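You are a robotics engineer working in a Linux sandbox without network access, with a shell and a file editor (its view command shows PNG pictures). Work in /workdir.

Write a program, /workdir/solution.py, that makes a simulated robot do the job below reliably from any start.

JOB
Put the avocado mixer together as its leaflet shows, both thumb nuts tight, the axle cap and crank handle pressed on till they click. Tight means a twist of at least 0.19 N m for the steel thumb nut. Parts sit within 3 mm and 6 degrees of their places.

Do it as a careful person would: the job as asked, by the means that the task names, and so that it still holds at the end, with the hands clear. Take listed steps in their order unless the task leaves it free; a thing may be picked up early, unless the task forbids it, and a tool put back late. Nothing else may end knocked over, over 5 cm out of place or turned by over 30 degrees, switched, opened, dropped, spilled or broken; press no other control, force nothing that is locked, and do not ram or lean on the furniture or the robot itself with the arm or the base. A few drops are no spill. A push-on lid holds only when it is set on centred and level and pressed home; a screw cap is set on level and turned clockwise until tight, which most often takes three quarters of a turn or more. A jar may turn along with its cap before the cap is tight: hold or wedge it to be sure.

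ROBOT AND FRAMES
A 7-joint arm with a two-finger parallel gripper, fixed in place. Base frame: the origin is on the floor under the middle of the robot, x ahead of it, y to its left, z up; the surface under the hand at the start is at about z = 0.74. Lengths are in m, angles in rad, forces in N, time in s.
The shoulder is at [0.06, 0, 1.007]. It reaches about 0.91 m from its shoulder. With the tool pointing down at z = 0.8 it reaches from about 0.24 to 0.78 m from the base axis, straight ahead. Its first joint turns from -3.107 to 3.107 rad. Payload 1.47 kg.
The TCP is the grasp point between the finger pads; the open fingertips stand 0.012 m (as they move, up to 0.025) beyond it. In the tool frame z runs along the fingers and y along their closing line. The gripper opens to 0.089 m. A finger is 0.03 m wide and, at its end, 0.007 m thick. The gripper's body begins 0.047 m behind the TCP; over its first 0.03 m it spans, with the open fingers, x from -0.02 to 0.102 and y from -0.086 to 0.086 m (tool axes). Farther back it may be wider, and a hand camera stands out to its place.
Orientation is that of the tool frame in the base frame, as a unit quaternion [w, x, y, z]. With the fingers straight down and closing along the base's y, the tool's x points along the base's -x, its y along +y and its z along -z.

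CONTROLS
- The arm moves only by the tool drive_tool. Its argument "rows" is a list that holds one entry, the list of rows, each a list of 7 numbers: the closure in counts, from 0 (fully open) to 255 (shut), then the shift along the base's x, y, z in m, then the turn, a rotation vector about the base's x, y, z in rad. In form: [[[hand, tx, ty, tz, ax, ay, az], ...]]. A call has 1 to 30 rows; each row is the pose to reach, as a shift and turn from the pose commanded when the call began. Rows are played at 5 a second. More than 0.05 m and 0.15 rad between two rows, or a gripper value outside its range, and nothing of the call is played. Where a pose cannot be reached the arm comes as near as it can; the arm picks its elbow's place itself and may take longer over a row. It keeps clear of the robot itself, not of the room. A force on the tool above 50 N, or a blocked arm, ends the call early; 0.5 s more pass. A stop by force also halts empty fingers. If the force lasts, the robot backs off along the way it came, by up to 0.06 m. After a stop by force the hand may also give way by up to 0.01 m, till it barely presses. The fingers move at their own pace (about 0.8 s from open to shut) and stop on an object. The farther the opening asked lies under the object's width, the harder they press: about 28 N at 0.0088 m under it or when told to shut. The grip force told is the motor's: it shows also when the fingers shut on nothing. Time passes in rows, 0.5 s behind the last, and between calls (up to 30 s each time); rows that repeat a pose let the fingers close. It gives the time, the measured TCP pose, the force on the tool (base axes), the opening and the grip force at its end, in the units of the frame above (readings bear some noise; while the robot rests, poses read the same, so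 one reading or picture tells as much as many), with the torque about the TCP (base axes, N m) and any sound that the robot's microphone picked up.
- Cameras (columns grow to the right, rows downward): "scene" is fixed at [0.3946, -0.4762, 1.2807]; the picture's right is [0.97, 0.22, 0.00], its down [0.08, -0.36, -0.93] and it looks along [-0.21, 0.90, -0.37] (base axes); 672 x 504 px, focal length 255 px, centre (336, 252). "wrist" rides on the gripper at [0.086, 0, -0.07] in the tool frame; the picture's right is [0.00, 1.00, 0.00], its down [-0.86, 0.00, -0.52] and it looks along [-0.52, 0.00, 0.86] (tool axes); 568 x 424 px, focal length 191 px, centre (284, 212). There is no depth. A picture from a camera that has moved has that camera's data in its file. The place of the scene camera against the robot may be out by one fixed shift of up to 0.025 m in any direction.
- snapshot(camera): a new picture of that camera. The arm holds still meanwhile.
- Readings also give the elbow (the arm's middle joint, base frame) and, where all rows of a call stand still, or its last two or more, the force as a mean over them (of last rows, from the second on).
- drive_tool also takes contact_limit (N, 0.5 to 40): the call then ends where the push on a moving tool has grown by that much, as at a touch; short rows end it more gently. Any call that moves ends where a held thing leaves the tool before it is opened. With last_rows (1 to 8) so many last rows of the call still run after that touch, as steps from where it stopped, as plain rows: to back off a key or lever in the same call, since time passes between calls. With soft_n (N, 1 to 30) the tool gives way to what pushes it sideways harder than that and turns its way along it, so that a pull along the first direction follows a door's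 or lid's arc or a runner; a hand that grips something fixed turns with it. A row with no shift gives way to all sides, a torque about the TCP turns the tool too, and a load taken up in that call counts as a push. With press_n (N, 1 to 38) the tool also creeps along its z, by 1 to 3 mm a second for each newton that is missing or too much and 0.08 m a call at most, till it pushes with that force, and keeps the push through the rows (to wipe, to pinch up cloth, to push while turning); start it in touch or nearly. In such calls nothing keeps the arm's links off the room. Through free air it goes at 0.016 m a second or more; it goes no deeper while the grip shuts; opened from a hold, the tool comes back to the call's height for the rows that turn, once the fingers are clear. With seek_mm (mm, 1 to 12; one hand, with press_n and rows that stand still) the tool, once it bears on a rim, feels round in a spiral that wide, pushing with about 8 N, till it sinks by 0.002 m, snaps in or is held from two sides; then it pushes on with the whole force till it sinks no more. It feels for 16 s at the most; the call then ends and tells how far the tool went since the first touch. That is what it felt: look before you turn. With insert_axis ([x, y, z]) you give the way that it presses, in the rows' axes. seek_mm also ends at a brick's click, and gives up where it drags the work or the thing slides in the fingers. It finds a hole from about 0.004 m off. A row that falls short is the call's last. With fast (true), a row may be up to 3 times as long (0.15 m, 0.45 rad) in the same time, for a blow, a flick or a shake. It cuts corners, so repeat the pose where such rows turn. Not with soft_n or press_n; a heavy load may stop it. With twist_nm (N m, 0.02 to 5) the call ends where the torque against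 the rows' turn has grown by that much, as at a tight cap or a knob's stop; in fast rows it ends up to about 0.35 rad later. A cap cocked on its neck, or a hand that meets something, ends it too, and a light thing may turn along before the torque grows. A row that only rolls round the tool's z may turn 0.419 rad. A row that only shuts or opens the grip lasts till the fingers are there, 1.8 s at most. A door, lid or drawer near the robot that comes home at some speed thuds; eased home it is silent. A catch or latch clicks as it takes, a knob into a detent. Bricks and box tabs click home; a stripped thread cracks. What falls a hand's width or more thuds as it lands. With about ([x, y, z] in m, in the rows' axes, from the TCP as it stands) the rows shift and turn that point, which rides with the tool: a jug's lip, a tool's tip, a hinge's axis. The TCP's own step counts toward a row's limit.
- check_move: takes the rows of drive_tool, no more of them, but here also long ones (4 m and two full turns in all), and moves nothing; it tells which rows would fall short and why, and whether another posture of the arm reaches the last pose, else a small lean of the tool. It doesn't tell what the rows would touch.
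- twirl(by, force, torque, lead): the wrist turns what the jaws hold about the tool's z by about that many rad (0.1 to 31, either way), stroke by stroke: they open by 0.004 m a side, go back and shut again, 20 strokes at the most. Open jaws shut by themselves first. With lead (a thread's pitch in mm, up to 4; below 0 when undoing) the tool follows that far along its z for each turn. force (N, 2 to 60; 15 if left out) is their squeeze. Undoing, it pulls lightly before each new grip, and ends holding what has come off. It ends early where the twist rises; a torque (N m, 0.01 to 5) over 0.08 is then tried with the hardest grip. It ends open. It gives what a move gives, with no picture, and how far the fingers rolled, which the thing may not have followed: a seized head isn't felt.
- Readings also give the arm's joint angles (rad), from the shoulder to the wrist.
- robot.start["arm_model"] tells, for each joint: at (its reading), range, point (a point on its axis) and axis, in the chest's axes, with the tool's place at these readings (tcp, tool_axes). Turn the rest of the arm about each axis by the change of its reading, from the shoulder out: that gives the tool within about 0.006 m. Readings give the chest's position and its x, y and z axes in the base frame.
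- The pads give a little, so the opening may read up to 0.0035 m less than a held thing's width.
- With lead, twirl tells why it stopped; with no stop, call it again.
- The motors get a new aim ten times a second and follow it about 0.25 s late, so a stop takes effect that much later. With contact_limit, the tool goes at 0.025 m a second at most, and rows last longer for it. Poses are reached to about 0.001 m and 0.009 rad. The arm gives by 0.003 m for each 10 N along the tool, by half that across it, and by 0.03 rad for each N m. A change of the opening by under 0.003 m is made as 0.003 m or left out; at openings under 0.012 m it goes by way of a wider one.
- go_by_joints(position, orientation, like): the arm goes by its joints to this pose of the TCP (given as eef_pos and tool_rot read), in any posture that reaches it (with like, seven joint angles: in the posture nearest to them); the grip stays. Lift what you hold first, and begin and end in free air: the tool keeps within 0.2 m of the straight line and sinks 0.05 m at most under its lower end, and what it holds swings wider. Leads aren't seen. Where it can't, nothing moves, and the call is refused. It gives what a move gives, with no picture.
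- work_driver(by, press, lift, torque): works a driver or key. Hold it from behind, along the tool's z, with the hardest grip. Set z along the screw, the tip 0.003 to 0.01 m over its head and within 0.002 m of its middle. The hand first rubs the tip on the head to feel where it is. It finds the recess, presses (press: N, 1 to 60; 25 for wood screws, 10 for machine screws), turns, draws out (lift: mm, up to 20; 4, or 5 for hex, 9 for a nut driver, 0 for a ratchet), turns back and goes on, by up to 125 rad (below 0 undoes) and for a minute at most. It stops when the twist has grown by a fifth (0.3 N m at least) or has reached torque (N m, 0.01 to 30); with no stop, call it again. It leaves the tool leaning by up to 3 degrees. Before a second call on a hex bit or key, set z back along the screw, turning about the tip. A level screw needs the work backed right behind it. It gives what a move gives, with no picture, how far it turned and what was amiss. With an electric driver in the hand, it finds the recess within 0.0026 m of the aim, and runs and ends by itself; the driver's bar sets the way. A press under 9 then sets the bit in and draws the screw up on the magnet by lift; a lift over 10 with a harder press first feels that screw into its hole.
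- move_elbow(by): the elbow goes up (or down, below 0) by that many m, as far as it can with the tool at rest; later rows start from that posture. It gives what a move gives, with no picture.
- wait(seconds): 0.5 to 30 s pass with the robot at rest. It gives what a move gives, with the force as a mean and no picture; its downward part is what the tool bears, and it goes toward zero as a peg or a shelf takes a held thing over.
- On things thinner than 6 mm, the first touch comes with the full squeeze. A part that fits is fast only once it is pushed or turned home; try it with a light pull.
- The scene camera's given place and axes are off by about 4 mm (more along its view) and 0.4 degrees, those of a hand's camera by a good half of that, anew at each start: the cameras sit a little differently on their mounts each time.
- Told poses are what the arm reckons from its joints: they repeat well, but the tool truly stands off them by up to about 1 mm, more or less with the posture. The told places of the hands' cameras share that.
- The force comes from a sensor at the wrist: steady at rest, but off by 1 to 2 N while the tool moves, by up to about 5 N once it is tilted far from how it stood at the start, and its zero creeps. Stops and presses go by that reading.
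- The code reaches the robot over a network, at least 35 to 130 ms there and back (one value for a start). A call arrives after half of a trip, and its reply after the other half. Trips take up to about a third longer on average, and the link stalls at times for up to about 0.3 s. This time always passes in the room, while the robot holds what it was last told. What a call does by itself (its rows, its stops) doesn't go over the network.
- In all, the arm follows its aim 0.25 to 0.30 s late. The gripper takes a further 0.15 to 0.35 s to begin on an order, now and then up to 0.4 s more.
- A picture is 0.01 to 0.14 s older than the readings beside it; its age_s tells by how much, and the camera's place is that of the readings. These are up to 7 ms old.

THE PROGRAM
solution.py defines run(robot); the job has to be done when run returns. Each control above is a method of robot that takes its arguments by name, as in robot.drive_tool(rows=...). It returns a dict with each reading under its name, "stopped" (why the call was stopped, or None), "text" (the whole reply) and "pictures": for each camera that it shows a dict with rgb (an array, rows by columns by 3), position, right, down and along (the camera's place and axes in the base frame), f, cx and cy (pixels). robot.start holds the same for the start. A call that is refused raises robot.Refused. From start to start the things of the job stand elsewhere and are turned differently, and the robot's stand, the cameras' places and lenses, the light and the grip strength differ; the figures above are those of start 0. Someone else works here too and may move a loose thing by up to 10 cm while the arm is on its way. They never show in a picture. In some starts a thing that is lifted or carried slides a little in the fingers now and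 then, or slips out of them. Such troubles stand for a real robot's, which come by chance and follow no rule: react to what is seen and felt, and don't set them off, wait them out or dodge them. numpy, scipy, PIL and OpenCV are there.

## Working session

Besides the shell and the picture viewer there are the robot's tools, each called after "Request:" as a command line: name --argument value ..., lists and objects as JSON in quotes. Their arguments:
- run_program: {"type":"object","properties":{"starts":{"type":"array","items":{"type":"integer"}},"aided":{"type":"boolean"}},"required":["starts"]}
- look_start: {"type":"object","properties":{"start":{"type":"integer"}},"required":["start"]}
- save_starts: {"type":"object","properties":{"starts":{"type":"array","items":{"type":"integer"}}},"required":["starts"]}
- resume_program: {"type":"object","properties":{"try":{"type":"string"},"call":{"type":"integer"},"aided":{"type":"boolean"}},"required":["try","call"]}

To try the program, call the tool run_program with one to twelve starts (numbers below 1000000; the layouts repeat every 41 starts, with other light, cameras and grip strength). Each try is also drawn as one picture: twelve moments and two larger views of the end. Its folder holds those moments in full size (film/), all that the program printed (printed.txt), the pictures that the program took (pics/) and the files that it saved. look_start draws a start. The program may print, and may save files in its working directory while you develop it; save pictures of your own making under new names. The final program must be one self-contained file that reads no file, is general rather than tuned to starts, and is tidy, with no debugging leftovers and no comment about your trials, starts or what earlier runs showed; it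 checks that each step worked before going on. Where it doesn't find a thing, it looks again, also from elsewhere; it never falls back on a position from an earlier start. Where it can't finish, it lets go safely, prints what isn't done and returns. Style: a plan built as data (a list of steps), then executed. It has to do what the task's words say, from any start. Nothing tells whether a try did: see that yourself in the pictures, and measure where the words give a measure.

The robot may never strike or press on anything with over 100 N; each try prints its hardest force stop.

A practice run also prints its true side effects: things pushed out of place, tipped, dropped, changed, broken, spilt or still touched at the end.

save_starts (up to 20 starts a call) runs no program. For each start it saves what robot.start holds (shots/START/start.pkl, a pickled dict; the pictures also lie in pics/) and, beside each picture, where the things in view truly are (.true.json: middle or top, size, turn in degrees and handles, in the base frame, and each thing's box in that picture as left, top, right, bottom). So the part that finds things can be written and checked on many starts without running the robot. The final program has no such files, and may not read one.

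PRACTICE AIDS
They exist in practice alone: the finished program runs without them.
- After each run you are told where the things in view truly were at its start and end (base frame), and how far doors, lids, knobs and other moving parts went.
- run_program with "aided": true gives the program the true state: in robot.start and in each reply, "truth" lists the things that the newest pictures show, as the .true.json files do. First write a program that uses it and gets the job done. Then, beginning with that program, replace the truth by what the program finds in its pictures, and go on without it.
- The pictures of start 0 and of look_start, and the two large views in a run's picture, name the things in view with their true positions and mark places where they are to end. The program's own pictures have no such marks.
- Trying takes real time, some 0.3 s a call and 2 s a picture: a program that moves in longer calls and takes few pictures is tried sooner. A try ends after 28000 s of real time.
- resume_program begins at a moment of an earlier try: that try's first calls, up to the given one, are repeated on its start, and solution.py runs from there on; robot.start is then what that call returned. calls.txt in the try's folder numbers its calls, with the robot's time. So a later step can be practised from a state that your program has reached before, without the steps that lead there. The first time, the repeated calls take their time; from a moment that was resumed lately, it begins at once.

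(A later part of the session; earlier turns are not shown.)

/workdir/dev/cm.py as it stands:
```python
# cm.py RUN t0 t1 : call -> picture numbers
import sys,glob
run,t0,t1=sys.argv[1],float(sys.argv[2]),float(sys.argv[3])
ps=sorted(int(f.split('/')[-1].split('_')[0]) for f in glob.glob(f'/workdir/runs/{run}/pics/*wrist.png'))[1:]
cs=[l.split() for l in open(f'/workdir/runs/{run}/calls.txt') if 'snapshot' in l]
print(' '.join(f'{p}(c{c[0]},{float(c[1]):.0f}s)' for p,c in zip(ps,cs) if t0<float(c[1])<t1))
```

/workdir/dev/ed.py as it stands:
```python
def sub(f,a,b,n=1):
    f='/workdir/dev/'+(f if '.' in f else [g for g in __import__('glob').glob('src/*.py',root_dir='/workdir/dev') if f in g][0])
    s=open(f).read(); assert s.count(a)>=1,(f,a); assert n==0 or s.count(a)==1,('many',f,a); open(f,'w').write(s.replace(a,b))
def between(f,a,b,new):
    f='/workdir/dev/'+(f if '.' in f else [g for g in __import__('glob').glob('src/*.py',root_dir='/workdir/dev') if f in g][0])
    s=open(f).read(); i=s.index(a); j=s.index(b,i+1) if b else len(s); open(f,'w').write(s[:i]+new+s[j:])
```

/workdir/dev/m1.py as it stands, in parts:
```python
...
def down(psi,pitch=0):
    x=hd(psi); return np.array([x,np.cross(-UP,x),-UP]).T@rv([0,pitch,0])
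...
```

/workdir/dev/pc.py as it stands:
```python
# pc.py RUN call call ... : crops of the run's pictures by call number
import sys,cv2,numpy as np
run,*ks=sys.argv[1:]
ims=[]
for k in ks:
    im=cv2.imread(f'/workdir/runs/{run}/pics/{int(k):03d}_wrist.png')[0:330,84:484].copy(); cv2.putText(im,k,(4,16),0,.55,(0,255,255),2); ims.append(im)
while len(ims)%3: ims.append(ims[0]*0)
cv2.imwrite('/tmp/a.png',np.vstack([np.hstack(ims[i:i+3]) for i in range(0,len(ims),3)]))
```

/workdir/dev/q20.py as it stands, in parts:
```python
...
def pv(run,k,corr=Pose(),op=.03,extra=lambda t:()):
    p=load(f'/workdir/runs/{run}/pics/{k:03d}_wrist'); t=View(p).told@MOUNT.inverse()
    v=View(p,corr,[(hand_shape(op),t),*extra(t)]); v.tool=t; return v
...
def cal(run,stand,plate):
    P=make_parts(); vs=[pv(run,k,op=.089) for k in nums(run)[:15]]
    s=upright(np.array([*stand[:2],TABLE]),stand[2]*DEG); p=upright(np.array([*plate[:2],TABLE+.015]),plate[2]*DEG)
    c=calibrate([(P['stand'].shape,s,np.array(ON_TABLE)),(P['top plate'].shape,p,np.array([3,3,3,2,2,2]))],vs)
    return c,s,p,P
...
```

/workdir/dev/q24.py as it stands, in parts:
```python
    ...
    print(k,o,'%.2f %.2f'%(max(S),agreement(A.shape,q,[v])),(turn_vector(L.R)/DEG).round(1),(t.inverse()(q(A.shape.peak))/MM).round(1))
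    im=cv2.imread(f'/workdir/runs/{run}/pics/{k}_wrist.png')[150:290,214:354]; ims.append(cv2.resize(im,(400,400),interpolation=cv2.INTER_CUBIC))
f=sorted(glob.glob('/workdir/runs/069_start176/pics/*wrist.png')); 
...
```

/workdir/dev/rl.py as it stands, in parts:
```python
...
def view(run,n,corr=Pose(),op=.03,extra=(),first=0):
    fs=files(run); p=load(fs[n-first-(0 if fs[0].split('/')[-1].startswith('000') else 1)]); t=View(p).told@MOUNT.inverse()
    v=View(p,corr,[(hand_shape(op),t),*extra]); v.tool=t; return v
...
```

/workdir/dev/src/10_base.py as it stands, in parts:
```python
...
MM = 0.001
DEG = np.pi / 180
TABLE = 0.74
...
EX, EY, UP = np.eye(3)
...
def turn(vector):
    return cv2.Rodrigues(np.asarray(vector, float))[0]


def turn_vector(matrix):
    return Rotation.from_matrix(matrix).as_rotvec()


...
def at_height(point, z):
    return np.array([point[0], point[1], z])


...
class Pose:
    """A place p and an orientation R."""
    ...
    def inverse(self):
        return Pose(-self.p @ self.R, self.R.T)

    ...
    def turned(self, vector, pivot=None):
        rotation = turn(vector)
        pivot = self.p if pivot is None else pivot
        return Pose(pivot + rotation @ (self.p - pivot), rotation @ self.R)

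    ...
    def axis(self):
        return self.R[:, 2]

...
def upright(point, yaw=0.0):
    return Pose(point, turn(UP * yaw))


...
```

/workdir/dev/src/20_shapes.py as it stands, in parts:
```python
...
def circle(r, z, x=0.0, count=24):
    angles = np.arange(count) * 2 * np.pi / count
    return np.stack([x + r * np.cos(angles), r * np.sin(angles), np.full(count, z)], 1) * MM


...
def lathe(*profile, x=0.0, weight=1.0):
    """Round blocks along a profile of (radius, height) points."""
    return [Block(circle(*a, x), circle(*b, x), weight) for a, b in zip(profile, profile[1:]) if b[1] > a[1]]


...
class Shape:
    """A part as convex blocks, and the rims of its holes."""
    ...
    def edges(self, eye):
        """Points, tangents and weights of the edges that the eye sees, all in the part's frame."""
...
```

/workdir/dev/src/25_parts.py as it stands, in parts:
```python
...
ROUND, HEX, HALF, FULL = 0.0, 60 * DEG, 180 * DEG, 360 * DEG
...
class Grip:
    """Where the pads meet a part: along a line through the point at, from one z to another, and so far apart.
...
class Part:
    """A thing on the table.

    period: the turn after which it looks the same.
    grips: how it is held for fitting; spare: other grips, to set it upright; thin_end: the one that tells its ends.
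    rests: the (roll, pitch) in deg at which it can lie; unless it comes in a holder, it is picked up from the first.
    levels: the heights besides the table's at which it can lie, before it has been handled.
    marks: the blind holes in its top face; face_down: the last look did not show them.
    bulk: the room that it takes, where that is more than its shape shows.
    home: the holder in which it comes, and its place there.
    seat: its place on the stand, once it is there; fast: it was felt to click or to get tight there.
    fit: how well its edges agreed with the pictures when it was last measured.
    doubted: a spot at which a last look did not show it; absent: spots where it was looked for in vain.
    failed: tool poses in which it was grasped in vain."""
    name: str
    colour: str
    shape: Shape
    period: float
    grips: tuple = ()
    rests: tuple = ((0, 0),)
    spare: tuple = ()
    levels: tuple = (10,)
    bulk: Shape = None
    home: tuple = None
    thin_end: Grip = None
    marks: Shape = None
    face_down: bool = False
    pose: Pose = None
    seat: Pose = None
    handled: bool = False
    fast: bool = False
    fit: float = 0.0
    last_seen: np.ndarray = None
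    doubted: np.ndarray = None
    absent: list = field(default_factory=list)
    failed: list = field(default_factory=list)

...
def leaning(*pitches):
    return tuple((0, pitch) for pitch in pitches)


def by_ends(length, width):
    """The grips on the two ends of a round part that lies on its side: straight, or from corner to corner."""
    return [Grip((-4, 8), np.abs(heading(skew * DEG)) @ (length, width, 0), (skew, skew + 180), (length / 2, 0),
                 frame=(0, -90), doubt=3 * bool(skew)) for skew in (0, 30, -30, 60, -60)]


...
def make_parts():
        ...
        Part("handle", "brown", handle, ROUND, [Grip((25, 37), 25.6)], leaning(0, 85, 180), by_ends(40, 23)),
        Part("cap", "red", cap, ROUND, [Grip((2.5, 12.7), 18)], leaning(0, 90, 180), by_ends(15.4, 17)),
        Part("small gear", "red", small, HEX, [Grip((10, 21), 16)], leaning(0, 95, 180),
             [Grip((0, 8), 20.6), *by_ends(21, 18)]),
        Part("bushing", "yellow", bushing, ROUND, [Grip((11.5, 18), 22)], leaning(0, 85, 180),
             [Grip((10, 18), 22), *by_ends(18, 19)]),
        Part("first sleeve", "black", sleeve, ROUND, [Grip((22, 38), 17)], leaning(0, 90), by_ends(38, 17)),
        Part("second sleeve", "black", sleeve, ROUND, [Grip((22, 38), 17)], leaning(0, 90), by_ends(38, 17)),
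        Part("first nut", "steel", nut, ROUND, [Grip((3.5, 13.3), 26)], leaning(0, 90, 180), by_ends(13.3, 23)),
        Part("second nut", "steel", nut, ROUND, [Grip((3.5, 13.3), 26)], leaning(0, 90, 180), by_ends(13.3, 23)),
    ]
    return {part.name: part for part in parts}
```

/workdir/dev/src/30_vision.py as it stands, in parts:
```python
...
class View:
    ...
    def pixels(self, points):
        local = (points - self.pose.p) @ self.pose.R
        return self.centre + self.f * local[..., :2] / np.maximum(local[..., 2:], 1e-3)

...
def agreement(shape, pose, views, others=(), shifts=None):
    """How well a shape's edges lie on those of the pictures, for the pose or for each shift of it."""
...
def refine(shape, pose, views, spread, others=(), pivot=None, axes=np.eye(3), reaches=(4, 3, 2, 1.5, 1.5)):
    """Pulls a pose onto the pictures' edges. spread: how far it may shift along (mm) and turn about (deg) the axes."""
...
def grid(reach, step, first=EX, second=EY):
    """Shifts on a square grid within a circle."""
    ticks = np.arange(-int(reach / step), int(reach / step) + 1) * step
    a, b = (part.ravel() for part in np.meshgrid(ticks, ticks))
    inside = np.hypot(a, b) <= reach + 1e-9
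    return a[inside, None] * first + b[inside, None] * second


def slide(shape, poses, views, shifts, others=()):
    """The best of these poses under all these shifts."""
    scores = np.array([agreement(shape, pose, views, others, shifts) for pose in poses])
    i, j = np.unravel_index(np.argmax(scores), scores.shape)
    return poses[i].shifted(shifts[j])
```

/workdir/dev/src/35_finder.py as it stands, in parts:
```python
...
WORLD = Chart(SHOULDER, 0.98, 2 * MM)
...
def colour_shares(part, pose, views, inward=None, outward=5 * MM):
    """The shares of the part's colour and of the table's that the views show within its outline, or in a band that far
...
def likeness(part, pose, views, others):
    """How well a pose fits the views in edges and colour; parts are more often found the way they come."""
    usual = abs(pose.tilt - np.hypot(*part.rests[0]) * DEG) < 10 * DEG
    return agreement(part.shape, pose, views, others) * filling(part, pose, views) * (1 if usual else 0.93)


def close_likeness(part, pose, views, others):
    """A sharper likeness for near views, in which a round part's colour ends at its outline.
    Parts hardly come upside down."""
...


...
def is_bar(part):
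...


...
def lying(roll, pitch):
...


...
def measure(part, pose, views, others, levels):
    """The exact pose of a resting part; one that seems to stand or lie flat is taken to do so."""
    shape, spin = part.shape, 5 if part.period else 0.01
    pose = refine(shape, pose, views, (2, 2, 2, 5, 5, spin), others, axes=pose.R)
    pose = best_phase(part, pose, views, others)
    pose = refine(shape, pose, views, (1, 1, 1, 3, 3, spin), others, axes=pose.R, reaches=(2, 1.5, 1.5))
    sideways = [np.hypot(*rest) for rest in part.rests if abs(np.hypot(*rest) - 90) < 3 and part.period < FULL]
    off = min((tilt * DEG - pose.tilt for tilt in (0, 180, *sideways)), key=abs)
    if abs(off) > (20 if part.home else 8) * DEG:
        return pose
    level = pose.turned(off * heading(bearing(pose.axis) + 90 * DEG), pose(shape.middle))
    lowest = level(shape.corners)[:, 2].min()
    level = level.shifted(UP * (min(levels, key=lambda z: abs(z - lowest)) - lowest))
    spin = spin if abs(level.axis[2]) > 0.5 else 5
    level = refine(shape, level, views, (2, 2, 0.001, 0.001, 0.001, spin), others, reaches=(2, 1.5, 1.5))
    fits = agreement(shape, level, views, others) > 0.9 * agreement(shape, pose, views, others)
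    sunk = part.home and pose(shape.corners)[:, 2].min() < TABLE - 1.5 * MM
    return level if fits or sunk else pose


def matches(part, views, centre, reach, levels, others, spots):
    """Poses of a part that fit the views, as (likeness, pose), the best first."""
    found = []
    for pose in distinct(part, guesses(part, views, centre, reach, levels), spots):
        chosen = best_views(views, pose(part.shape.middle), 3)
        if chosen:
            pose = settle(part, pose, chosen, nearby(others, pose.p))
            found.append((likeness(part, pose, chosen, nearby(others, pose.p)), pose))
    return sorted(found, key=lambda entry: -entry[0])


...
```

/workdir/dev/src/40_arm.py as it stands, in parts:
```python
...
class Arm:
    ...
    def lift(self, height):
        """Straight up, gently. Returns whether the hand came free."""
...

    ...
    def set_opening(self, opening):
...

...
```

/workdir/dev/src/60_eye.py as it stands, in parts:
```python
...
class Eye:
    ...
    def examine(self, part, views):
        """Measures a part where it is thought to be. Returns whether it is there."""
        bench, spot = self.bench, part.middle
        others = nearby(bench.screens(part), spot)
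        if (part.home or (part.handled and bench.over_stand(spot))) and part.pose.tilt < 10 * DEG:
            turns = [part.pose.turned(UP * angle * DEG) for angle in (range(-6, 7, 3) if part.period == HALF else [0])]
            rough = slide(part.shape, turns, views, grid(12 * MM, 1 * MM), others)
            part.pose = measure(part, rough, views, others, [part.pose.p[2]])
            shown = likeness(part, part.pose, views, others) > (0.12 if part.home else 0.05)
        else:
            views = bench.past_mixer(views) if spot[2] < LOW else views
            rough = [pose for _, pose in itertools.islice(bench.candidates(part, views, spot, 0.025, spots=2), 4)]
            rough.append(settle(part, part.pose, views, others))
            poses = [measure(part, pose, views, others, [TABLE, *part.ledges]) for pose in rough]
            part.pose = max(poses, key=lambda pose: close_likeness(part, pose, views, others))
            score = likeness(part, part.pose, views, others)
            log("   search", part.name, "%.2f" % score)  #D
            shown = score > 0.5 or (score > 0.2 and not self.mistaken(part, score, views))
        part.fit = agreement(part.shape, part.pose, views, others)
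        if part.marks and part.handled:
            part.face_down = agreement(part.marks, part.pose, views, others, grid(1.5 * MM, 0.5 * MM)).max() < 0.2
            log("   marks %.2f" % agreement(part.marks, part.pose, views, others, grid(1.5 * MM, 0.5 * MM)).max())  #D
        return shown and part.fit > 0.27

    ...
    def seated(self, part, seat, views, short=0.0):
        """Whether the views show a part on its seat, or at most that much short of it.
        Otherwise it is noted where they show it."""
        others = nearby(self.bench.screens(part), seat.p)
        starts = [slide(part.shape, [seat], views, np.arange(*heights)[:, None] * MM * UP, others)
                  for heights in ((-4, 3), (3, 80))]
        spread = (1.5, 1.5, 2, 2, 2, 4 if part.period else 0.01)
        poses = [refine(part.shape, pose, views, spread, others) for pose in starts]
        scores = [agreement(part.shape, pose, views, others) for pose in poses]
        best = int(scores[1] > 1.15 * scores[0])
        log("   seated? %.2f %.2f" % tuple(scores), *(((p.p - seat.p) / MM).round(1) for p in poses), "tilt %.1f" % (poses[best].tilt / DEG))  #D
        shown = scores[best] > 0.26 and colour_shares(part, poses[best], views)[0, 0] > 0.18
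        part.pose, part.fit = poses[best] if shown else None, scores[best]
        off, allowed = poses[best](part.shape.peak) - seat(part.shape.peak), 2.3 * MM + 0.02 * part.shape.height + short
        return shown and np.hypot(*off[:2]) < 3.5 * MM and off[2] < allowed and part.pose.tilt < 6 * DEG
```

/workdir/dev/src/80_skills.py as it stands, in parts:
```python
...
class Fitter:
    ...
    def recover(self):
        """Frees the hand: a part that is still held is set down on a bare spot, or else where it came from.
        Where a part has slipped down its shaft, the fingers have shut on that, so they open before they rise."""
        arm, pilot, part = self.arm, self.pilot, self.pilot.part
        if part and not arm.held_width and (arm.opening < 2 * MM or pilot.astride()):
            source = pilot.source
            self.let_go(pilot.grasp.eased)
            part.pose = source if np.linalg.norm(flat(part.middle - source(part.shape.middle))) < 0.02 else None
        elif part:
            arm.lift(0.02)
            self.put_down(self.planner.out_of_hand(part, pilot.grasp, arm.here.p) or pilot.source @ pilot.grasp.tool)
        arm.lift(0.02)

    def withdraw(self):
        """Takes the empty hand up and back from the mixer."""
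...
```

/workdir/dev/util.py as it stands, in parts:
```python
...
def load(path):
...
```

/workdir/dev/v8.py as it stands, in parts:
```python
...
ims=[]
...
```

View /tmp/a.png

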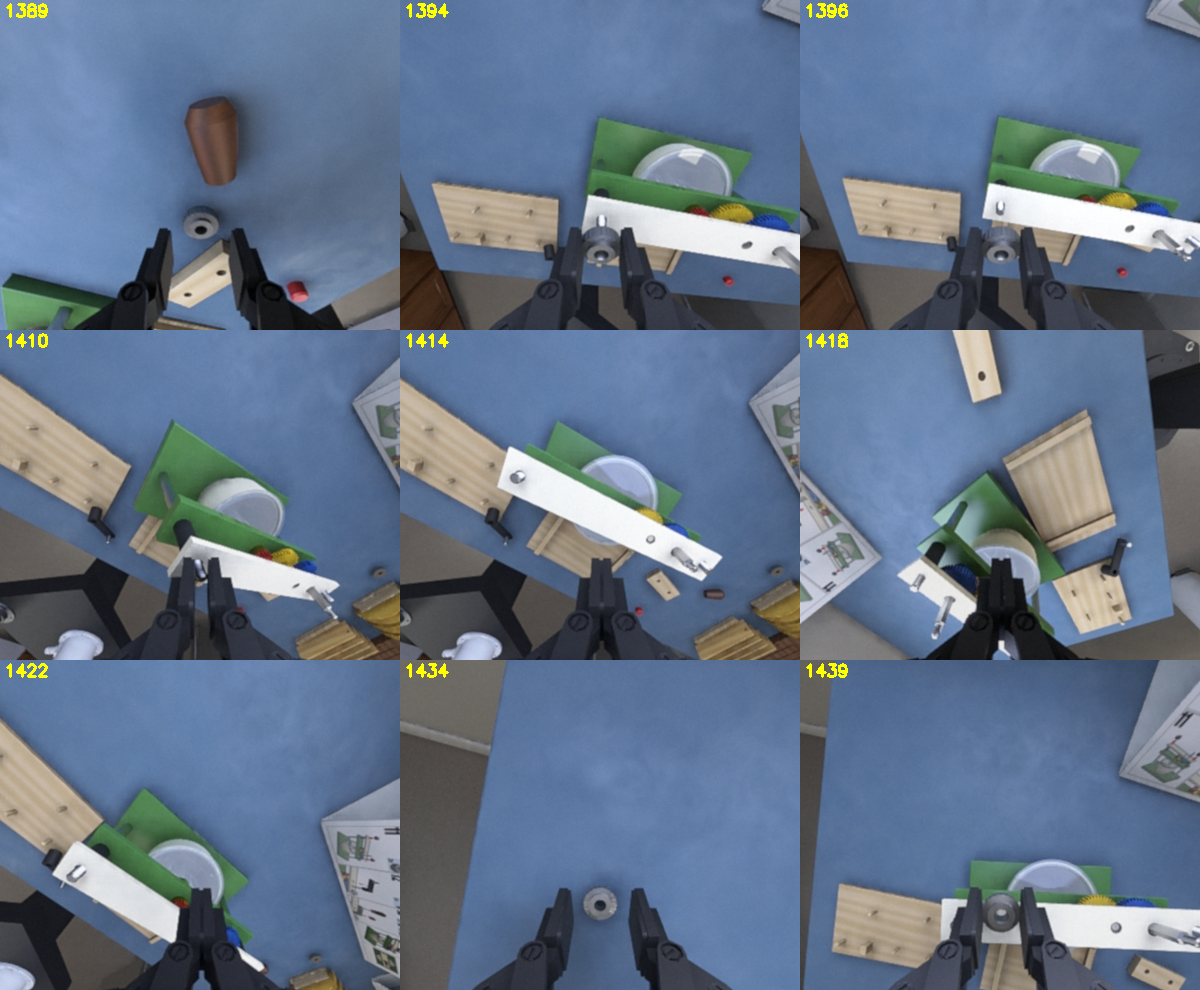

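```bash
cd /workdir/dev; cp -r src ../backup/src_c14a; sed -n '/^class Arm/,$p' src/40_arm.py; cat > q26.py <<'E'
from q20 import *
np.set_printoptions(suppress=True,linewidth=200)
run='069_start187'; c,s0,p,P=cal(run,(.544,.417,-45),(.406,.279,-45))
N=P['first nut']; N.handled=True
for ks,at in (((1369,1371),(.672,.162)),((1384,1386),(.672,.162)),((1357,1359),(.66,.125)),((1430,1432),(.40,.71))):
    vs=[pv(run,k,c,.035) for k in ks]; spot=np.array([*at,.747])
    G=matches(N,vs,spot,.05,{TABLE:np.ones((WORLD.side,)*2,bool)},[],2)
    print(ks)
    for sc,po in G[:5]:
        m=measure(N,po,vs,[],[TABLE,*N.ledges]); print('   %.2f tilt %.0f ->'%(sc,po.tilt/DEG),m(N.shape.middle).round(4),'tilt %.0f agr %.2f like %.2f close %.3f'%(m.tilt/DEG,agreement(N.shape,m,vs),likeness(N,m,vs,[]),close_likeness(N,m,vs,[])))
E
python q26.py
```

```text
class Arm:
    """Drives the tool to absolute poses and keeps track of the pose last commanded."""

    def __init__(self, robot):
        self.robot = robot
        self.closure = self.settled = self.held_width = 0
        self.clicked = False
        self.read(robot.start)
        self.aim = self.here

    def read(self, reply):
        w, x, y, z = reply["tool_rot"]
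        self.reply, self.stop = reply, str(reply.get("stopped") or "")
        self.here = Pose(reply["eef_pos"], Rotation.from_quat([x, y, z, w]).as_matrix())
        self.opening = reply["gripper_width"]
        self.force = np.array(reply.get("mean force", reply["wrist_force"]))
        self.torque = np.array(reply["ft_torque"])
        self.clicked |= any(sound in str(reply.get("heard")) for sound in ("snap", "click"))
        return reply

    def play(self, poses, **options):
        """Plays poses as rows. Returns whether all of them were reached."""
        for first in range(0, len(poses), 30):
            chunk, start = poses[first:first + 30], self.aim
            rows = [[self.closure, *map(float, pose.p - start.p), *map(float, turn_vector(pose.R @ start.R.T))]
                    for pose in chunk]
            reply = self.read(self.robot.drive_tool(rows=[rows], **options))
            self.aim = chunk[-1]
            ended = bool(self.stop or "short by" in reply["text"] or "press_n" in options)
            if ended:
                self.aim = self.stopped_at([start, *chunk]) if "row's line" in self.stop else self.here
                self.settled = 0
            self.check_grip()
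            if ended:
                return False
        return True

    def check_grip(self):
        if self.held_width and ("left the tool" in self.stop or self.opening < self.held_width - 2.5 * MM):
            self.opening = self.robot.wait(seconds=1.0)["gripper_width"]
        if self.opening < self.held_width - 2.5 * MM:
            self.held_width = 0
            raise Trouble("it slipped out of the fingers")

    def stopped_at(self, path):
        nearest = []
        for a, b in zip(path, path[1:]):
            way = np.r_[b.p - a.p, 0.05 * turn_vector(b.R @ a.R.T)]
            gone = np.r_[self.here.p - a.p, 0.05 * turn_vector(self.here.R @ a.R.T)]
            share = np.clip(gone @ way / max(way @ way, 1e-12), 0, 1)
            nearest.append((np.linalg.norm(gone - share * way), a.towards(b, share)))
        return min(nearest, key=lambda entry: entry[0])[1]

    def follow(self, poses):
        """A move through free air. Its end tells more of the commanded pose, which is in doubt after a stop."""
        if not self.play(poses):
            if self.stop:
                raise Trouble(f"the arm was {self.stop}")
            if np.linalg.norm(self.here.p - poses[-1].p) > 4 * MM or self.here.angle_to(poses[-1]) > 0.05:
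                raise OutOfReach("the arm did not get there")
        self.settled += 1
        slack = np.linalg.norm(self.here.p - self.aim.p) > 2 * MM or self.here.angle_to(self.aim) > 0.015
        self.aim = self.aim.towards(self.here, 0.7 if slack else max(0.12, 1 / (self.settled + 1)))

    def move(self, *poses):
        self.follow(through([self.aim, *poses]))

    def touch(self, goal, force, via=(), stride=5 * MM):
        """Goes towards the goal until the push grows by that force. Returns whether it got there."""
        return self.play(through([self.aim, *via, goal], stride, 0.05), contact_limit=force)

    def lift(self, height):
        """Straight up, gently. Returns whether the hand came free."""
        goal = within_reach(self.aim.shifted(UP * height))
        return any(self.touch(goal, 12) or not self.stop for _ in range(3))

    def push(self, force, zero):
        """One step towards pressing down with that force and none to the side."""
        load = self.force - zero
        step = 0.8 * flat(load) / SIDE_STIFFNESS - UP * (force - load[2]) / DOWN_STIFFNESS
        self.play([self.aim.shifted(step / 2)] + [self.aim.shifted(step)] * 4)

    def order_opening(self, opening):
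        """The fingers will go to that opening with the next move."""
        self.closure = int(np.clip(round((89.5 * MM - opening) / (0.353 * MM)), 0, 255))
        self.opening, self.held_width = opening, 0

    def set_opening(self, opening):
        self.order_opening(opening)
        self.play([self.aim])

    def rest(self, seconds=0.5):
        self.read(self.robot.wait(seconds=seconds))
        return self.force

    def unwind(self, angle):
        """Rolls the hand away from the end of the last joint's range."""
        last = self.reply["joint angles"][6]
        if abs(last) > 2:
            self.play(line(self.aim, self.aim.turned(-self.aim.axis * np.sign(last) * angle)))

    def reset_posture(self):
        """Rises high over the table and takes the usual posture there, at the first place that allows it."""
        for _ in range(3):
            if self.play(through([self.aim, *climb(self.aim, CEILING)])):
                break
            self.unwind(0.3)
        places = itertools.product((0, 0.5, -0.5, 1, -1), (0.42, 0.52, 0.34)) if self.here.p[2] > 1.03 else ()
        for swing, distance in places:
            outward = float(np.clip(azimuth(self.aim.p) + swing, -90 * DEG, 90 * DEG))
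            goal = within_reach(pointing_down(at_height(SHOULDER + distance * heading(outward), CEILING), outward))
            quaternion = np.roll(Rotation.from_matrix(goal.R).as_quat(), 1)
            with suppress(self.robot.Refused):
                self.read(self.robot.go_by_joints(position=goal.p.tolist(), orientation=quaternion.tolist(),
                                                  like=[outward, -0.3, 0, 1.8, 0, 1.6, 0]))
                self.aim, self.settled = self.here, 0
                log("   NOTE reset", swing, distance, np.round(self.reply["joint angles"], 1))  #D
                return self.check_grip()

    def raise_elbow(self):
        if abs(self.reply["joint angles"][2]) > 0.5:
            with suppress(self.robot.Refused):
                self.read(self.robot.move_elbow(by=0.2))
(1369, 1371)
   0.55 tilt 0 -> [0.6679 0.1625 0.7428] tilt 6 agr 0.72 like 0.61 close 0.459
   0.49 tilt 180 -> [0.6684 0.1623 0.7467] tilt 180 agr 0.64 like 0.49 close 0.349
   0.15 tilt 91 -> [0.6702 0.1596 0.7471] tilt 94 agr 0.34 like 0.17 close 0.100
   0.12 tilt 90 -> [0.6667 0.1599 0.7474] tilt 90 agr 0.31 like 0.13 close 0.060
(1384, 1386)
   0.57 tilt 0 -> [0.6675 0.1624 0.7451] tilt 7 agr 0.74 like 0.63 close 0.503
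   0.47 tilt 180 -> [0.6683 0.1623 0.7466] tilt 180 agr 0.63 like 0.47 close 0.359
   0.13 tilt 94 -> [0.6714 0.1607 0.753 ] tilt 90 agr 0.28 like 0.14 close 0.075
   0.08 tilt 89 -> [0.6681 0.1512 0.753 ] tilt 90 agr 0.25 like 0.07 close 0.009
   0.07 tilt 95 -> [0.6196 0.1784 0.754 ] tilt 95 agr 0.30 like 0.06 close 0.010
(1357, 1359)
   0.62 tilt 0 -> [0.6712 0.1058 0.7466] tilt 0 agr 0.76 like 0.62 close 0.471
   0.30 tilt 180 -> [0.6705 0.106  0.7467] tilt 180 agr 0.46 like 0.30 close 0.183
   0.12 tilt 87 -> [0.673  0.1028 0.7505] tilt 87 agr 0.30 like 0.12 close 0.056
   0.10 tilt 92 -> [0.6746 0.1071 0.753 ] tilt 90 agr 0.23 like 0.10 close 0.048
(1430, 1432)
   0.58 tilt 0 -> [0.3992 0.7047 0.7466] tilt 0 agr 0.70 like 0.58 close 0.427
   0.41 tilt 180 -> [0.3991 0.7046 0.7467] tilt 180 agr 0.52 like 0.41 close 0.341
   0.11 tilt 102 -> [0.4034 0.7029 0.7513] tilt 105 agr 0.29 like 0.13 close 0.064
   0.09 tilt 95 -> [0.4015 0.709  0.7516] tilt 103 agr 0.30 like 0.14 close 0.065
```

```bash
cd /workdir/dev; cat > e_tmp.py <<'E'
from ed import *
sub('finder',"sunk = part.home and pose(shape.corners)","sunk = pose(shape.corners)")
E
python e_tmp.py; python q26.py | grep -v 'tilt [89]. \|tilt 10'; cat > q27.py <<'E'
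from q20 import *
run='069_start187'; c,s0,p,P=cal(run,(.544,.417,-45),(.406,.279,-45))
N=P['first nut']; ims=[]
for ks,at in (((1369,1371,1384,1386),(.6683,.1623)),((1357,1359),(.6712,.1058)),((1430,1432),(.3992,.7047))):
    vs=[pv(run,k,c,.035) for k in ks]
    up=upright(np.array([*at,TABLE]),0); dn=Pose((*at,TABLE+.0133),lying(180,0))
    dn=refine(N.shape,dn,vs,(2,2,.001,.001,.001,.001),reaches=(2,1.5,1.5))
    for z in (0,4.5):
        print(ks,z,' '.join('%.1f:%.2f'%(r,agreement(Shape(lathe((r,z),(r,z+.05)),spacing=1),dn,vs)) for r in np.arange(3,14.1,.5)))
    for v,k in zip(vs,ks):
        x,y=v.pixels(up(N.shape.middle)).astype(int); im=cv2.imread(f'/workdir/runs/{run}/pics/{k}_wrist.png')[y-30:y+30,x-30:x+30]; im=cv2.resize(im,(300,300),interpolation=cv2.INTER_CUBIC)
        for q in v.pixels(dn(v.edges(N.shape,dn)[0]))[::3]: cv2.circle(im,((q-(x,y)+30.5)*5).astype(int).tolist(),1,(0,0,255),-1)
        ims.append(im)
cv2.imwrite('/tmp/a.png',np.vstack([np.hstack(ims[i:i+4]) for i in (0,4)]))
E
python q27.py
```

```text
(1369, 1371)
   0.55 tilt 0 -> [0.6682 0.1623 0.7467] tilt 0 agr 0.65 like 0.52 close 0.325
   0.49 tilt 180 -> [0.6684 0.1623 0.7467] tilt 180 agr 0.64 like 0.49 close 0.349
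(1384, 1386)
   0.57 tilt 0 -> [0.6681 0.1623 0.7466] tilt 0 agr 0.67 like 0.57 close 0.439
   0.47 tilt 180 -> [0.6683 0.1623 0.7466] tilt 180 agr 0.63 like 0.47 close 0.359
(1357, 1359)
   0.62 tilt 0 -> [0.6712 0.1058 0.7466] tilt 0 agr 0.76 like 0.62 close 0.471
   0.30 tilt 180 -> [0.6705 0.106  0.7467] tilt 180 agr 0.46 like 0.30 close 0.183
(1430, 1432)
   0.58 tilt 0 -> [0.3992 0.7047 0.7466] tilt 0 agr 0.70 like 0.58 close 0.427
   0.41 tilt 180 -> [0.3991 0.7046 0.7467] tilt 180 agr 0.52 like 0.41 close 0.341
(1369, 1371, 1384, 1386) 0 3.0:0.50 3.5:0.77 4.0:0.87 4.5:0.88 5.0:0.84 5.5:0.67 6.0:0.31 6.5:0.07 7.0:0.04 7.5:0.11 8.0:0.26 8.5:0.38 9.0:0.36 9.5:0.24 10.0:0.24 10.5:0.33 11.0:0.35 11.5:0.38 12.0:0.50 12.5:0.53 13.0:0.55 13.5:0.50 14.0:0.40
(1369, 1371, 1384, 1386) 4.5 3.0:0.42 3.5:0.57 4.0:0.66 4.5:0.70 5.0:0.64 5.5:0.53 6.0:0.40 6.5:0.32 7.0:0.32 7.5:0.31 8.0:0.25 8.5:0.24 9.0:0.29 9.5:0.30 10.0:0.21 10.5:0.11 11.0:0.09 11.5:0.14 12.0:0.46 12.5:0.72 13.0:0.79 13.5:0.77 14.0:0.61
(1357, 1359) 0 3.0:0.69 3.5:0.83 4.0:0.84 4.5:0.75 5.0:0.50 5.5:0.26 6.0:0.10 6.5:0.05 7.0:0.03 7.5:0.02 8.0:0.02 8.5:0.02 9.0:0.02 9.5:0.02 10.0:0.03 10.5:0.05 11.0:0.10 11.5:0.22 12.0:0.41 12.5:0.63 13.0:0.74 13.5:0.70 14.0:0.52
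(1357, 1359) 4.5 3.0:0.62 3.5:0.79 4.0:0.83 4.5:0.77 5.0:0.56 5.5:0.32 6.0:0.15 6.5:0.08 7.0:0.04 7.5:0.03 8.0:0.02 8.5:0.02 9.0:0.02 9.5:0.02 10.0:0.02 10.5:0.02 11.0:0.06 11.5:0.15 12.0:0.31 12.5:0.49 13.0:0.66 13.5:0.74 14.0:0.66
(1430, 1432) 0 3.0:0.44 3.5:0.67 4.0:0.76 4.5:0.76 5.0:0.70 5.5:0.55 6.0:0.23 6.5:0.08 7.0:0.03 7.5:0.03 8.0:0.07 8.5:0.15 9.0:0.17 9.5:0.14 10.0:0.06 10.5:0.04 11.0:0.05 11.5:0.19 12.0:0.51 12.5:0.66 13.0:0.66 13.5:0.53 14.0:0.31
(1430, 1432) 4.5 3.0:0.49 3.5:0.66 4.0:0.75 4.5:0.78 5.0:0.74 5.5:0.64 6.0:0.34 6.5:0.05 7.0:0.03 7.5:0.03 8.0:0.05 8.5:0.12 9.0:0.17 9.5:0.16 10.0:0.11 10.5:0.04 11.0:0.04 11.5:0.06 12.0:0.30 12.5:0.60 13.0:0.69 13.5:0.68 14.0:0.53
```

View /tmp/a.png

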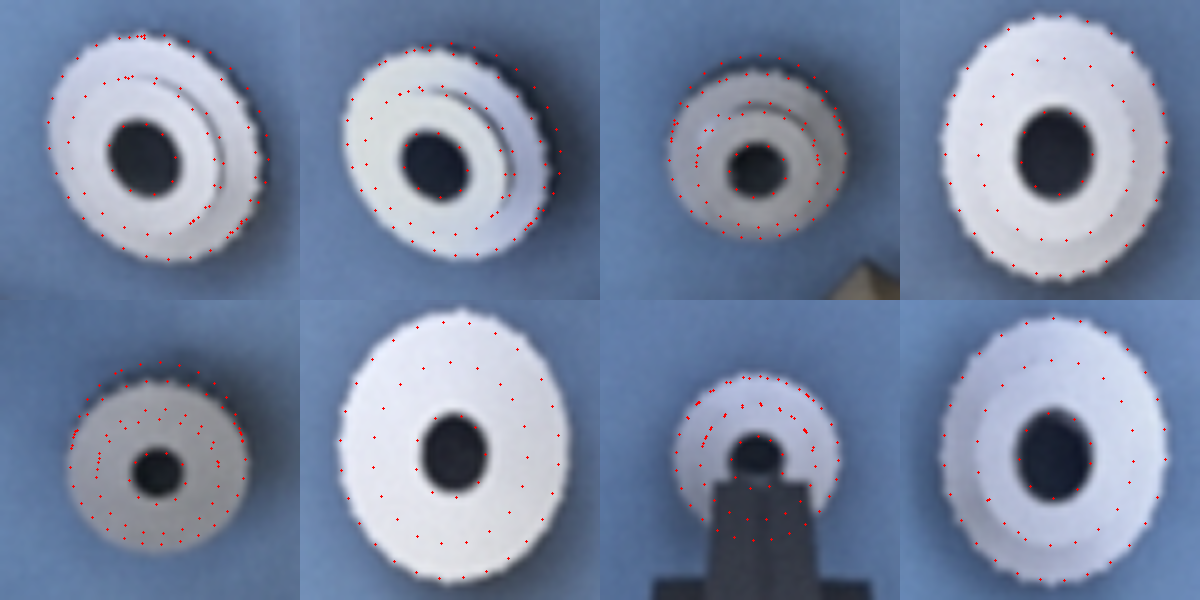

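```bash
cd /workdir/dev; sed -n '/^class Shape/,$p' src/20_shapes.py | head -50; cat > e_tmp.py <<'E'
from ed import *
sub('finder','''def matches(part, views,''','''def way_up(part, pose, views, others):
    """A nut's outline is much the same either way up, so that is told by the faint edge of its neck."""
    over = pose.turned(pose.R[:, 0] * HALF, pose(part.shape.middle))
    right, wrong = sorted((pose, over), key=lambda option: option.tilt)
    plain, *edge = (agreement(Shape(lathe((r, 0), (r, 0.1)), spacing=1), wrong, views, others)
                    for r in part.neck + np.array([-1.7, -0.5, 0]))
    log("   neck %.2f %.2f" % (max(edge), plain))  #D
    return wrong if max(edge) > plain + 0.05 else right


def astray(part, seat, views, others):
    """The likeliest pose of a long part that has missed its seat: a bar lies askew on the shafts,
    and the paddle stands or leans beside its pin."""
    if is_bar(part):
        poses = [seat.turned(UP * angle * DEG) for angle in np.arange(-30, 31, 1.5)]
        shifts = grid(40 * MM, 2 * MM, seat.R[:, 1], UP) + UP * 35 * MM
    else:
        poses = [seat @ Pose(R=turn(UP * yaw * DEG) @ lying(roll, 0))
                 for yaw in range(0, 180, 10) for roll in range(-20, 21, 5)]
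        shifts = grid(22 * MM, 2 * MM)
    pose = refine(part.shape, slide(part.shape, poses, views, shifts, others), views, (3, 3, 3, 3, 3, 5), others)
    return measure(part, pose, views, others, [pose.p[2]])


def matches(part, views,''')
sub('parts','''    marks: the blind holes in its top face; face_down: the last look did not show them.
''','''    marks: the blind holes in its top face; face_down: the last look did not show them.
    neck: the radius of a nut's neck, which shows when it lies upside down.
''')
sub('parts','''    face_down: bool = False
''','''    face_down: bool = False
    neck: float = 0
''')
sub('parts','''        Part("first nut", "steel", nut, ROUND, [Grip((3.5, 13.3), 26)], leaning(0, 90, 180), by_ends(13.3, 23)),
        Part("second nut", "steel", nut, ROUND, [Grip((3.5, 13.3), 26)], leaning(0, 90, 180), by_ends(13.3, 23)),
''','''        *(Part(name, "steel", nut, ROUND, [Grip((3.5, 13.3), 26)], leaning(0, 90, 180), by_ends(13.3, 23), neck=8.9)
          for name in ("first nut", "second nut")),
''')
sub('eye','''        if part.marks and part.handled:
''','''        if part.neck and part.handled and abs(part.pose.axis[2]) > 0.95:
            part.pose = way_up(part, part.pose, views, others)
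        if part.marks and part.handled:
''')
sub('eye','''        return shown and np.hypot(*off[:2]) < 3.5 * MM and off[2] < allowed and part.pose.tilt < 6 * DEG
''','''        if shown and np.hypot(*off[:2]) < 3.5 * MM and off[2] < allowed and part.pose.tilt < 6 * DEG:
            return True
        if is_bar(part) or part.period == HALF:
            pose = astray(part, seat, views, others)
            score = agreement(part.shape, pose, views, others)
            log("   astray %.2f" % score, ((seat.inverse() @ pose).p / MM).round(1), (turn_vector((seat.inverse() @ pose).R) / DEG).round(1), "%.2f" % colour_shares(part, pose, views)[0, 0])  #D
            if score > max(0.4, part.fit) and colour_shares(part, pose, views)[0, 0] > 0.4:
                part.pose, part.fit = pose, score
        return False
''')
sub('skills','''        Where a part has slipped down its shaft, the fingers have shut on that, so they open before they rise."""''','''        Fingers that may have shut on a shaft or a nut of the mixer open before they rise."""''')
sub('skills','''pilot.source @ pilot.grasp.tool)
        arm.lift(0.02)''','''pilot.source @ pilot.grasp.tool)
        elif arm.closure == SHUT:
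            arm.set_opening(max(arm.opening + 7 * MM, 14 * MM))
        arm.lift(0.02)''')
sub('arm',"(0.353 * MM)), 0, 255))","(0.353 * MM)), 0, SHUT))")
E
python e_tmp.py; grep -n "^FULL_OPENING\|^[A-Z_, ]* = " src/40_arm.py
```

```text
class Shape:
    """A part as convex blocks, and the rims of its holes."""

    def __init__(self, blocks, rims=(), spacing=1.5):
        self.blocks, self.rims, self.spacing = blocks, list(rims), spacing * MM
        rings = [(rim, 1.5) for rim in rims]
        for block in blocks:
            for ring in (block.low, block.high):
                if not any(ring.shape == known.shape and np.allclose(ring, known) for known, _ in rings):
                    rings.append((ring, block.weight))
        self.lines = [(*along_ring(ring, self.spacing), weight) for ring, weight in rings]
        self.lines += [(*along_line(a, b, self.spacing), block.weight)
                       for block in blocks if not block.round for a, b in zip(block.low, block.high)]
        self.corners = np.vstack([ring for block in blocks for ring in (block.low, block.high)])
        self.skin = np.vstack([self.corners] + [points[::3] for points, _, _ in self.lines])
        self.height = self.corners[:, 2].max()
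        self.peak = self.corners[self.corners[:, 2] == self.height].mean(0)
        self.middle = (self.corners.min(0) + self.corners.max(0)) / 2
        self.size = np.linalg.norm(self.corners - self.middle, axis=1).max()
        self.tipping = np.arctan2(np.hypot(*blocks[0].low[:, :2].T).min(), self.middle[2])

    def hides(self, points, eye, margin):
        return np.any([block.hides(points, eye, margin) for block in self.blocks], 0)

    def distance(self, points):
        return np.min([block.distance(points) for block in self.blocks], 0)

    def edges(self, eye):
        """Points, tangents and weights of the edges that the eye sees, all in the part's frame."""
        lines = self.lines + [(*along_line(a, b, self.spacing), block.weight)
                              for block in self.blocks if block.round for a, b in block.contour(eye)]
        points, tangents = (np.vstack([line[i] for line in lines]) for i in (0, 1))
        weights = np.concatenate([np.full(len(line[0]), line[2]) for line in lines])
        seen = (weights > 0) & ~self.hides(points, eye, -0.15 * MM)
        return points[seen], tangents[seen], weights[seen]
11:FULL_OPENING = 88.8 * MM
12:UPPER_ARM, FOREARM = 0.298, 0.351
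13:ARM_NEAR, ARM_REACH = 0.16, 0.64
14:WRIST_RANGE = 2.7
15:SWEEP = 116 * DEG
16:MASTS, MAST_GAP = np.array([[-0.12, 0.16, 0], [-0.12, -0.16, 0]]), 0.215
17:CEILING = 1.15
18:DOWN_STIFFNESS, SIDE_STIFFNESS = 2400, 6700
```

```bash
cd /workdir/dev; sed -i 's/^FULL_OPENING = 88.8 \* MM/FULL_OPENING, SHUT = 88.8 * MM, 255/' src/40_arm.py; cat > q28.py <<'E'
from q20 import *
import re
np.set_printoptions(suppress=True,linewidth=200)
N=make_parts()['first nut']; res=[]
def rings(po,vs):
    dn=Pose(at_height(po.p,TABLE+.0133),lying(180,0))
    return [agreement(Shape(lathe((r,0),(r,.1)),spacing=1),dn,vs) for r in (7.2,8.4,8.9,10.6)]
for f in sorted(glob.glob('/workdir/runs/0[56]*/log.txt')):
    run=f.split('/')[3]; part=None
    if not glob.glob(f'/workdir/runs/{run}/state1.pkl'): continue
    for l in open(f):
        if l.startswith('== '): m=re.match(r'== (\d+) (.*) call',l); k,part=int(m[1]),m[2]; n=0
        m=re.match(r'\s+located c\d+ p(\d+) \[(.*?)\]',l)
        if m and part and 'nut' in part:
            c=Pose(*pickle.load(open(f'/workdir/runs/{run}/state{k}.pkl','rb'))['corr']); p=int(m[1]); at=np.array(m[2].split(),float)
            if abs(at[2]-.7467)>.002: print(run,part,n,at); n+=1; continue
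            vs=[view(run,q,c) for q in (p-1,p)]
            po=refine(N.shape,upright(at_height(at,TABLE),0),vs,(2,2,.001,.001,.001,.001),reaches=(2,1.5,1.5))
            r=rings(po,vs); res.append((max(r[1:3])-r[0],run,part,n,p,np.round(r,2),round(agreement(N.shape,po,vs),2))); n+=1
res.sort(key=lambda r:-r[0]); print(len(res))
for r in res[:12]: print('%.3f'%r[0],*r[1:])
print(np.percentile([r[5][0] for r in res],[50,95,100]))
E
python q28.py; cat > q29.py <<'E'
from q20 import *
np.set_printoptions(suppress=True,linewidth=200)
seats={'paddle':(0,0,14),'splash guard':(0,0,80),'gear deck':(0,0,112),'short axle':(32,0,114),'crank axle':(64,0,113.5),'double gear':(32,0,124),'drive gear':(64,0,124),'first sleeve':(-100,0,124),'second sleeve':(100,0,124)}
def go(run,c,P,name,seat,pairs,others):
    A=P[name]; A.handled=True
    for ks in pairs:
        vs=[pv(run,k,c,.035) for k in ks]; t=time.time(); po=astray(A,seat,vs,others); L=seat.inverse()@po
        print(name,ks,(L.p/MM).round(1),(turn_vector(L.R)/DEG).round(1),'agr %.2f col %.2f like %.2f'%(agreement(A.shape,po,vs,others),colour_shares(A,po,vs)[0,0],likeness(A,po,vs,others)),'%.0fs'%(time.time()-t))
run='069_start182'; c,s,p,P=cal(run,(.469,.417,-45),(.33,.289,-44))
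go(run,c,P,'paddle',s@Pose(UP*.014),((286,289),(294,296),(99,101)),[(P['stand'].shape,s)])
go(run,c,P,'gear deck',s@Pose(UP*.112),((286,289),),[(P['stand'].shape,s)])
run='069_start187'; c,s,p,P=cal(run,(.544,.417,-45),(.406,.279,-45)); s=upright(np.array([.5406,.411,TABLE]),-48.5*DEG)
go(run,c,P,'top plate',s@Pose(UP*.162),((507,509),(522,524),(624,626),(361,363)),[(P['stand'].shape,s)]+[(P[n].shape,s@Pose(np.array(x)*MM)) for n,x in seats.items()])
E
python q29.py
```

```text
paddle (286, 289) [ -1.3 -18.5   0.9] [-0.   0.  -1.3] agr 0.62 col 0.98 like 0.02 10s
paddle (294, 296) [ -1.3 -18.3  -0.4] [-0.   0.  -1.4] agr 0.59 col 0.96 like 0.04 10s
paddle (99, 101) [ 17.  -10.7  -1.1] [-0.  -0.  40.4] agr 0.12 col 0.59 like 0.00 10s
gear deck (286, 289) [ -9.9 -34.   54.2] [-0.   0.   0.9] agr 0.23 col 0.22 like 0.06 8s
top plate (507, 509) [ 0.8 -5.2 16.2] [ 0.  -0.   0.5] agr 0.72 col 0.97 like 0.48 7s
top plate (522, 524) [  1.6 -15.2   1.8] [-8.6 -4.2  6.5] agr 0.57 col 0.82 like 0.31 6s
top plate (624, 626) [  2.2 -15.8  -1.4] [-9.6 -6.   6.6] agr 0.57 col 0.85 like 0.30 6s
top plate (361, 363) [ -0.5 -33.   30.1] [  -0.9  -18.2 -178.9] agr 0.33 col 0.14 like 0.01 7s
Traceback (most recent call last):
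  File "/workdir/dev/q28.py", line 17, in <module>
    vs=[view(run,q,c) for q in (p-1,p)]
        ~~~~^^^^^^^^^
  File "/workdir/dev/rl.py", line 12, in view
    fs=files(run); p=load(fs[n-first-(0 if fs[0].split('/')[-1].startswith('000') else 1)]); t=View(p).told@MOUNT.inverse()
                                           ~~^^^
IndexError: list index out of range
```

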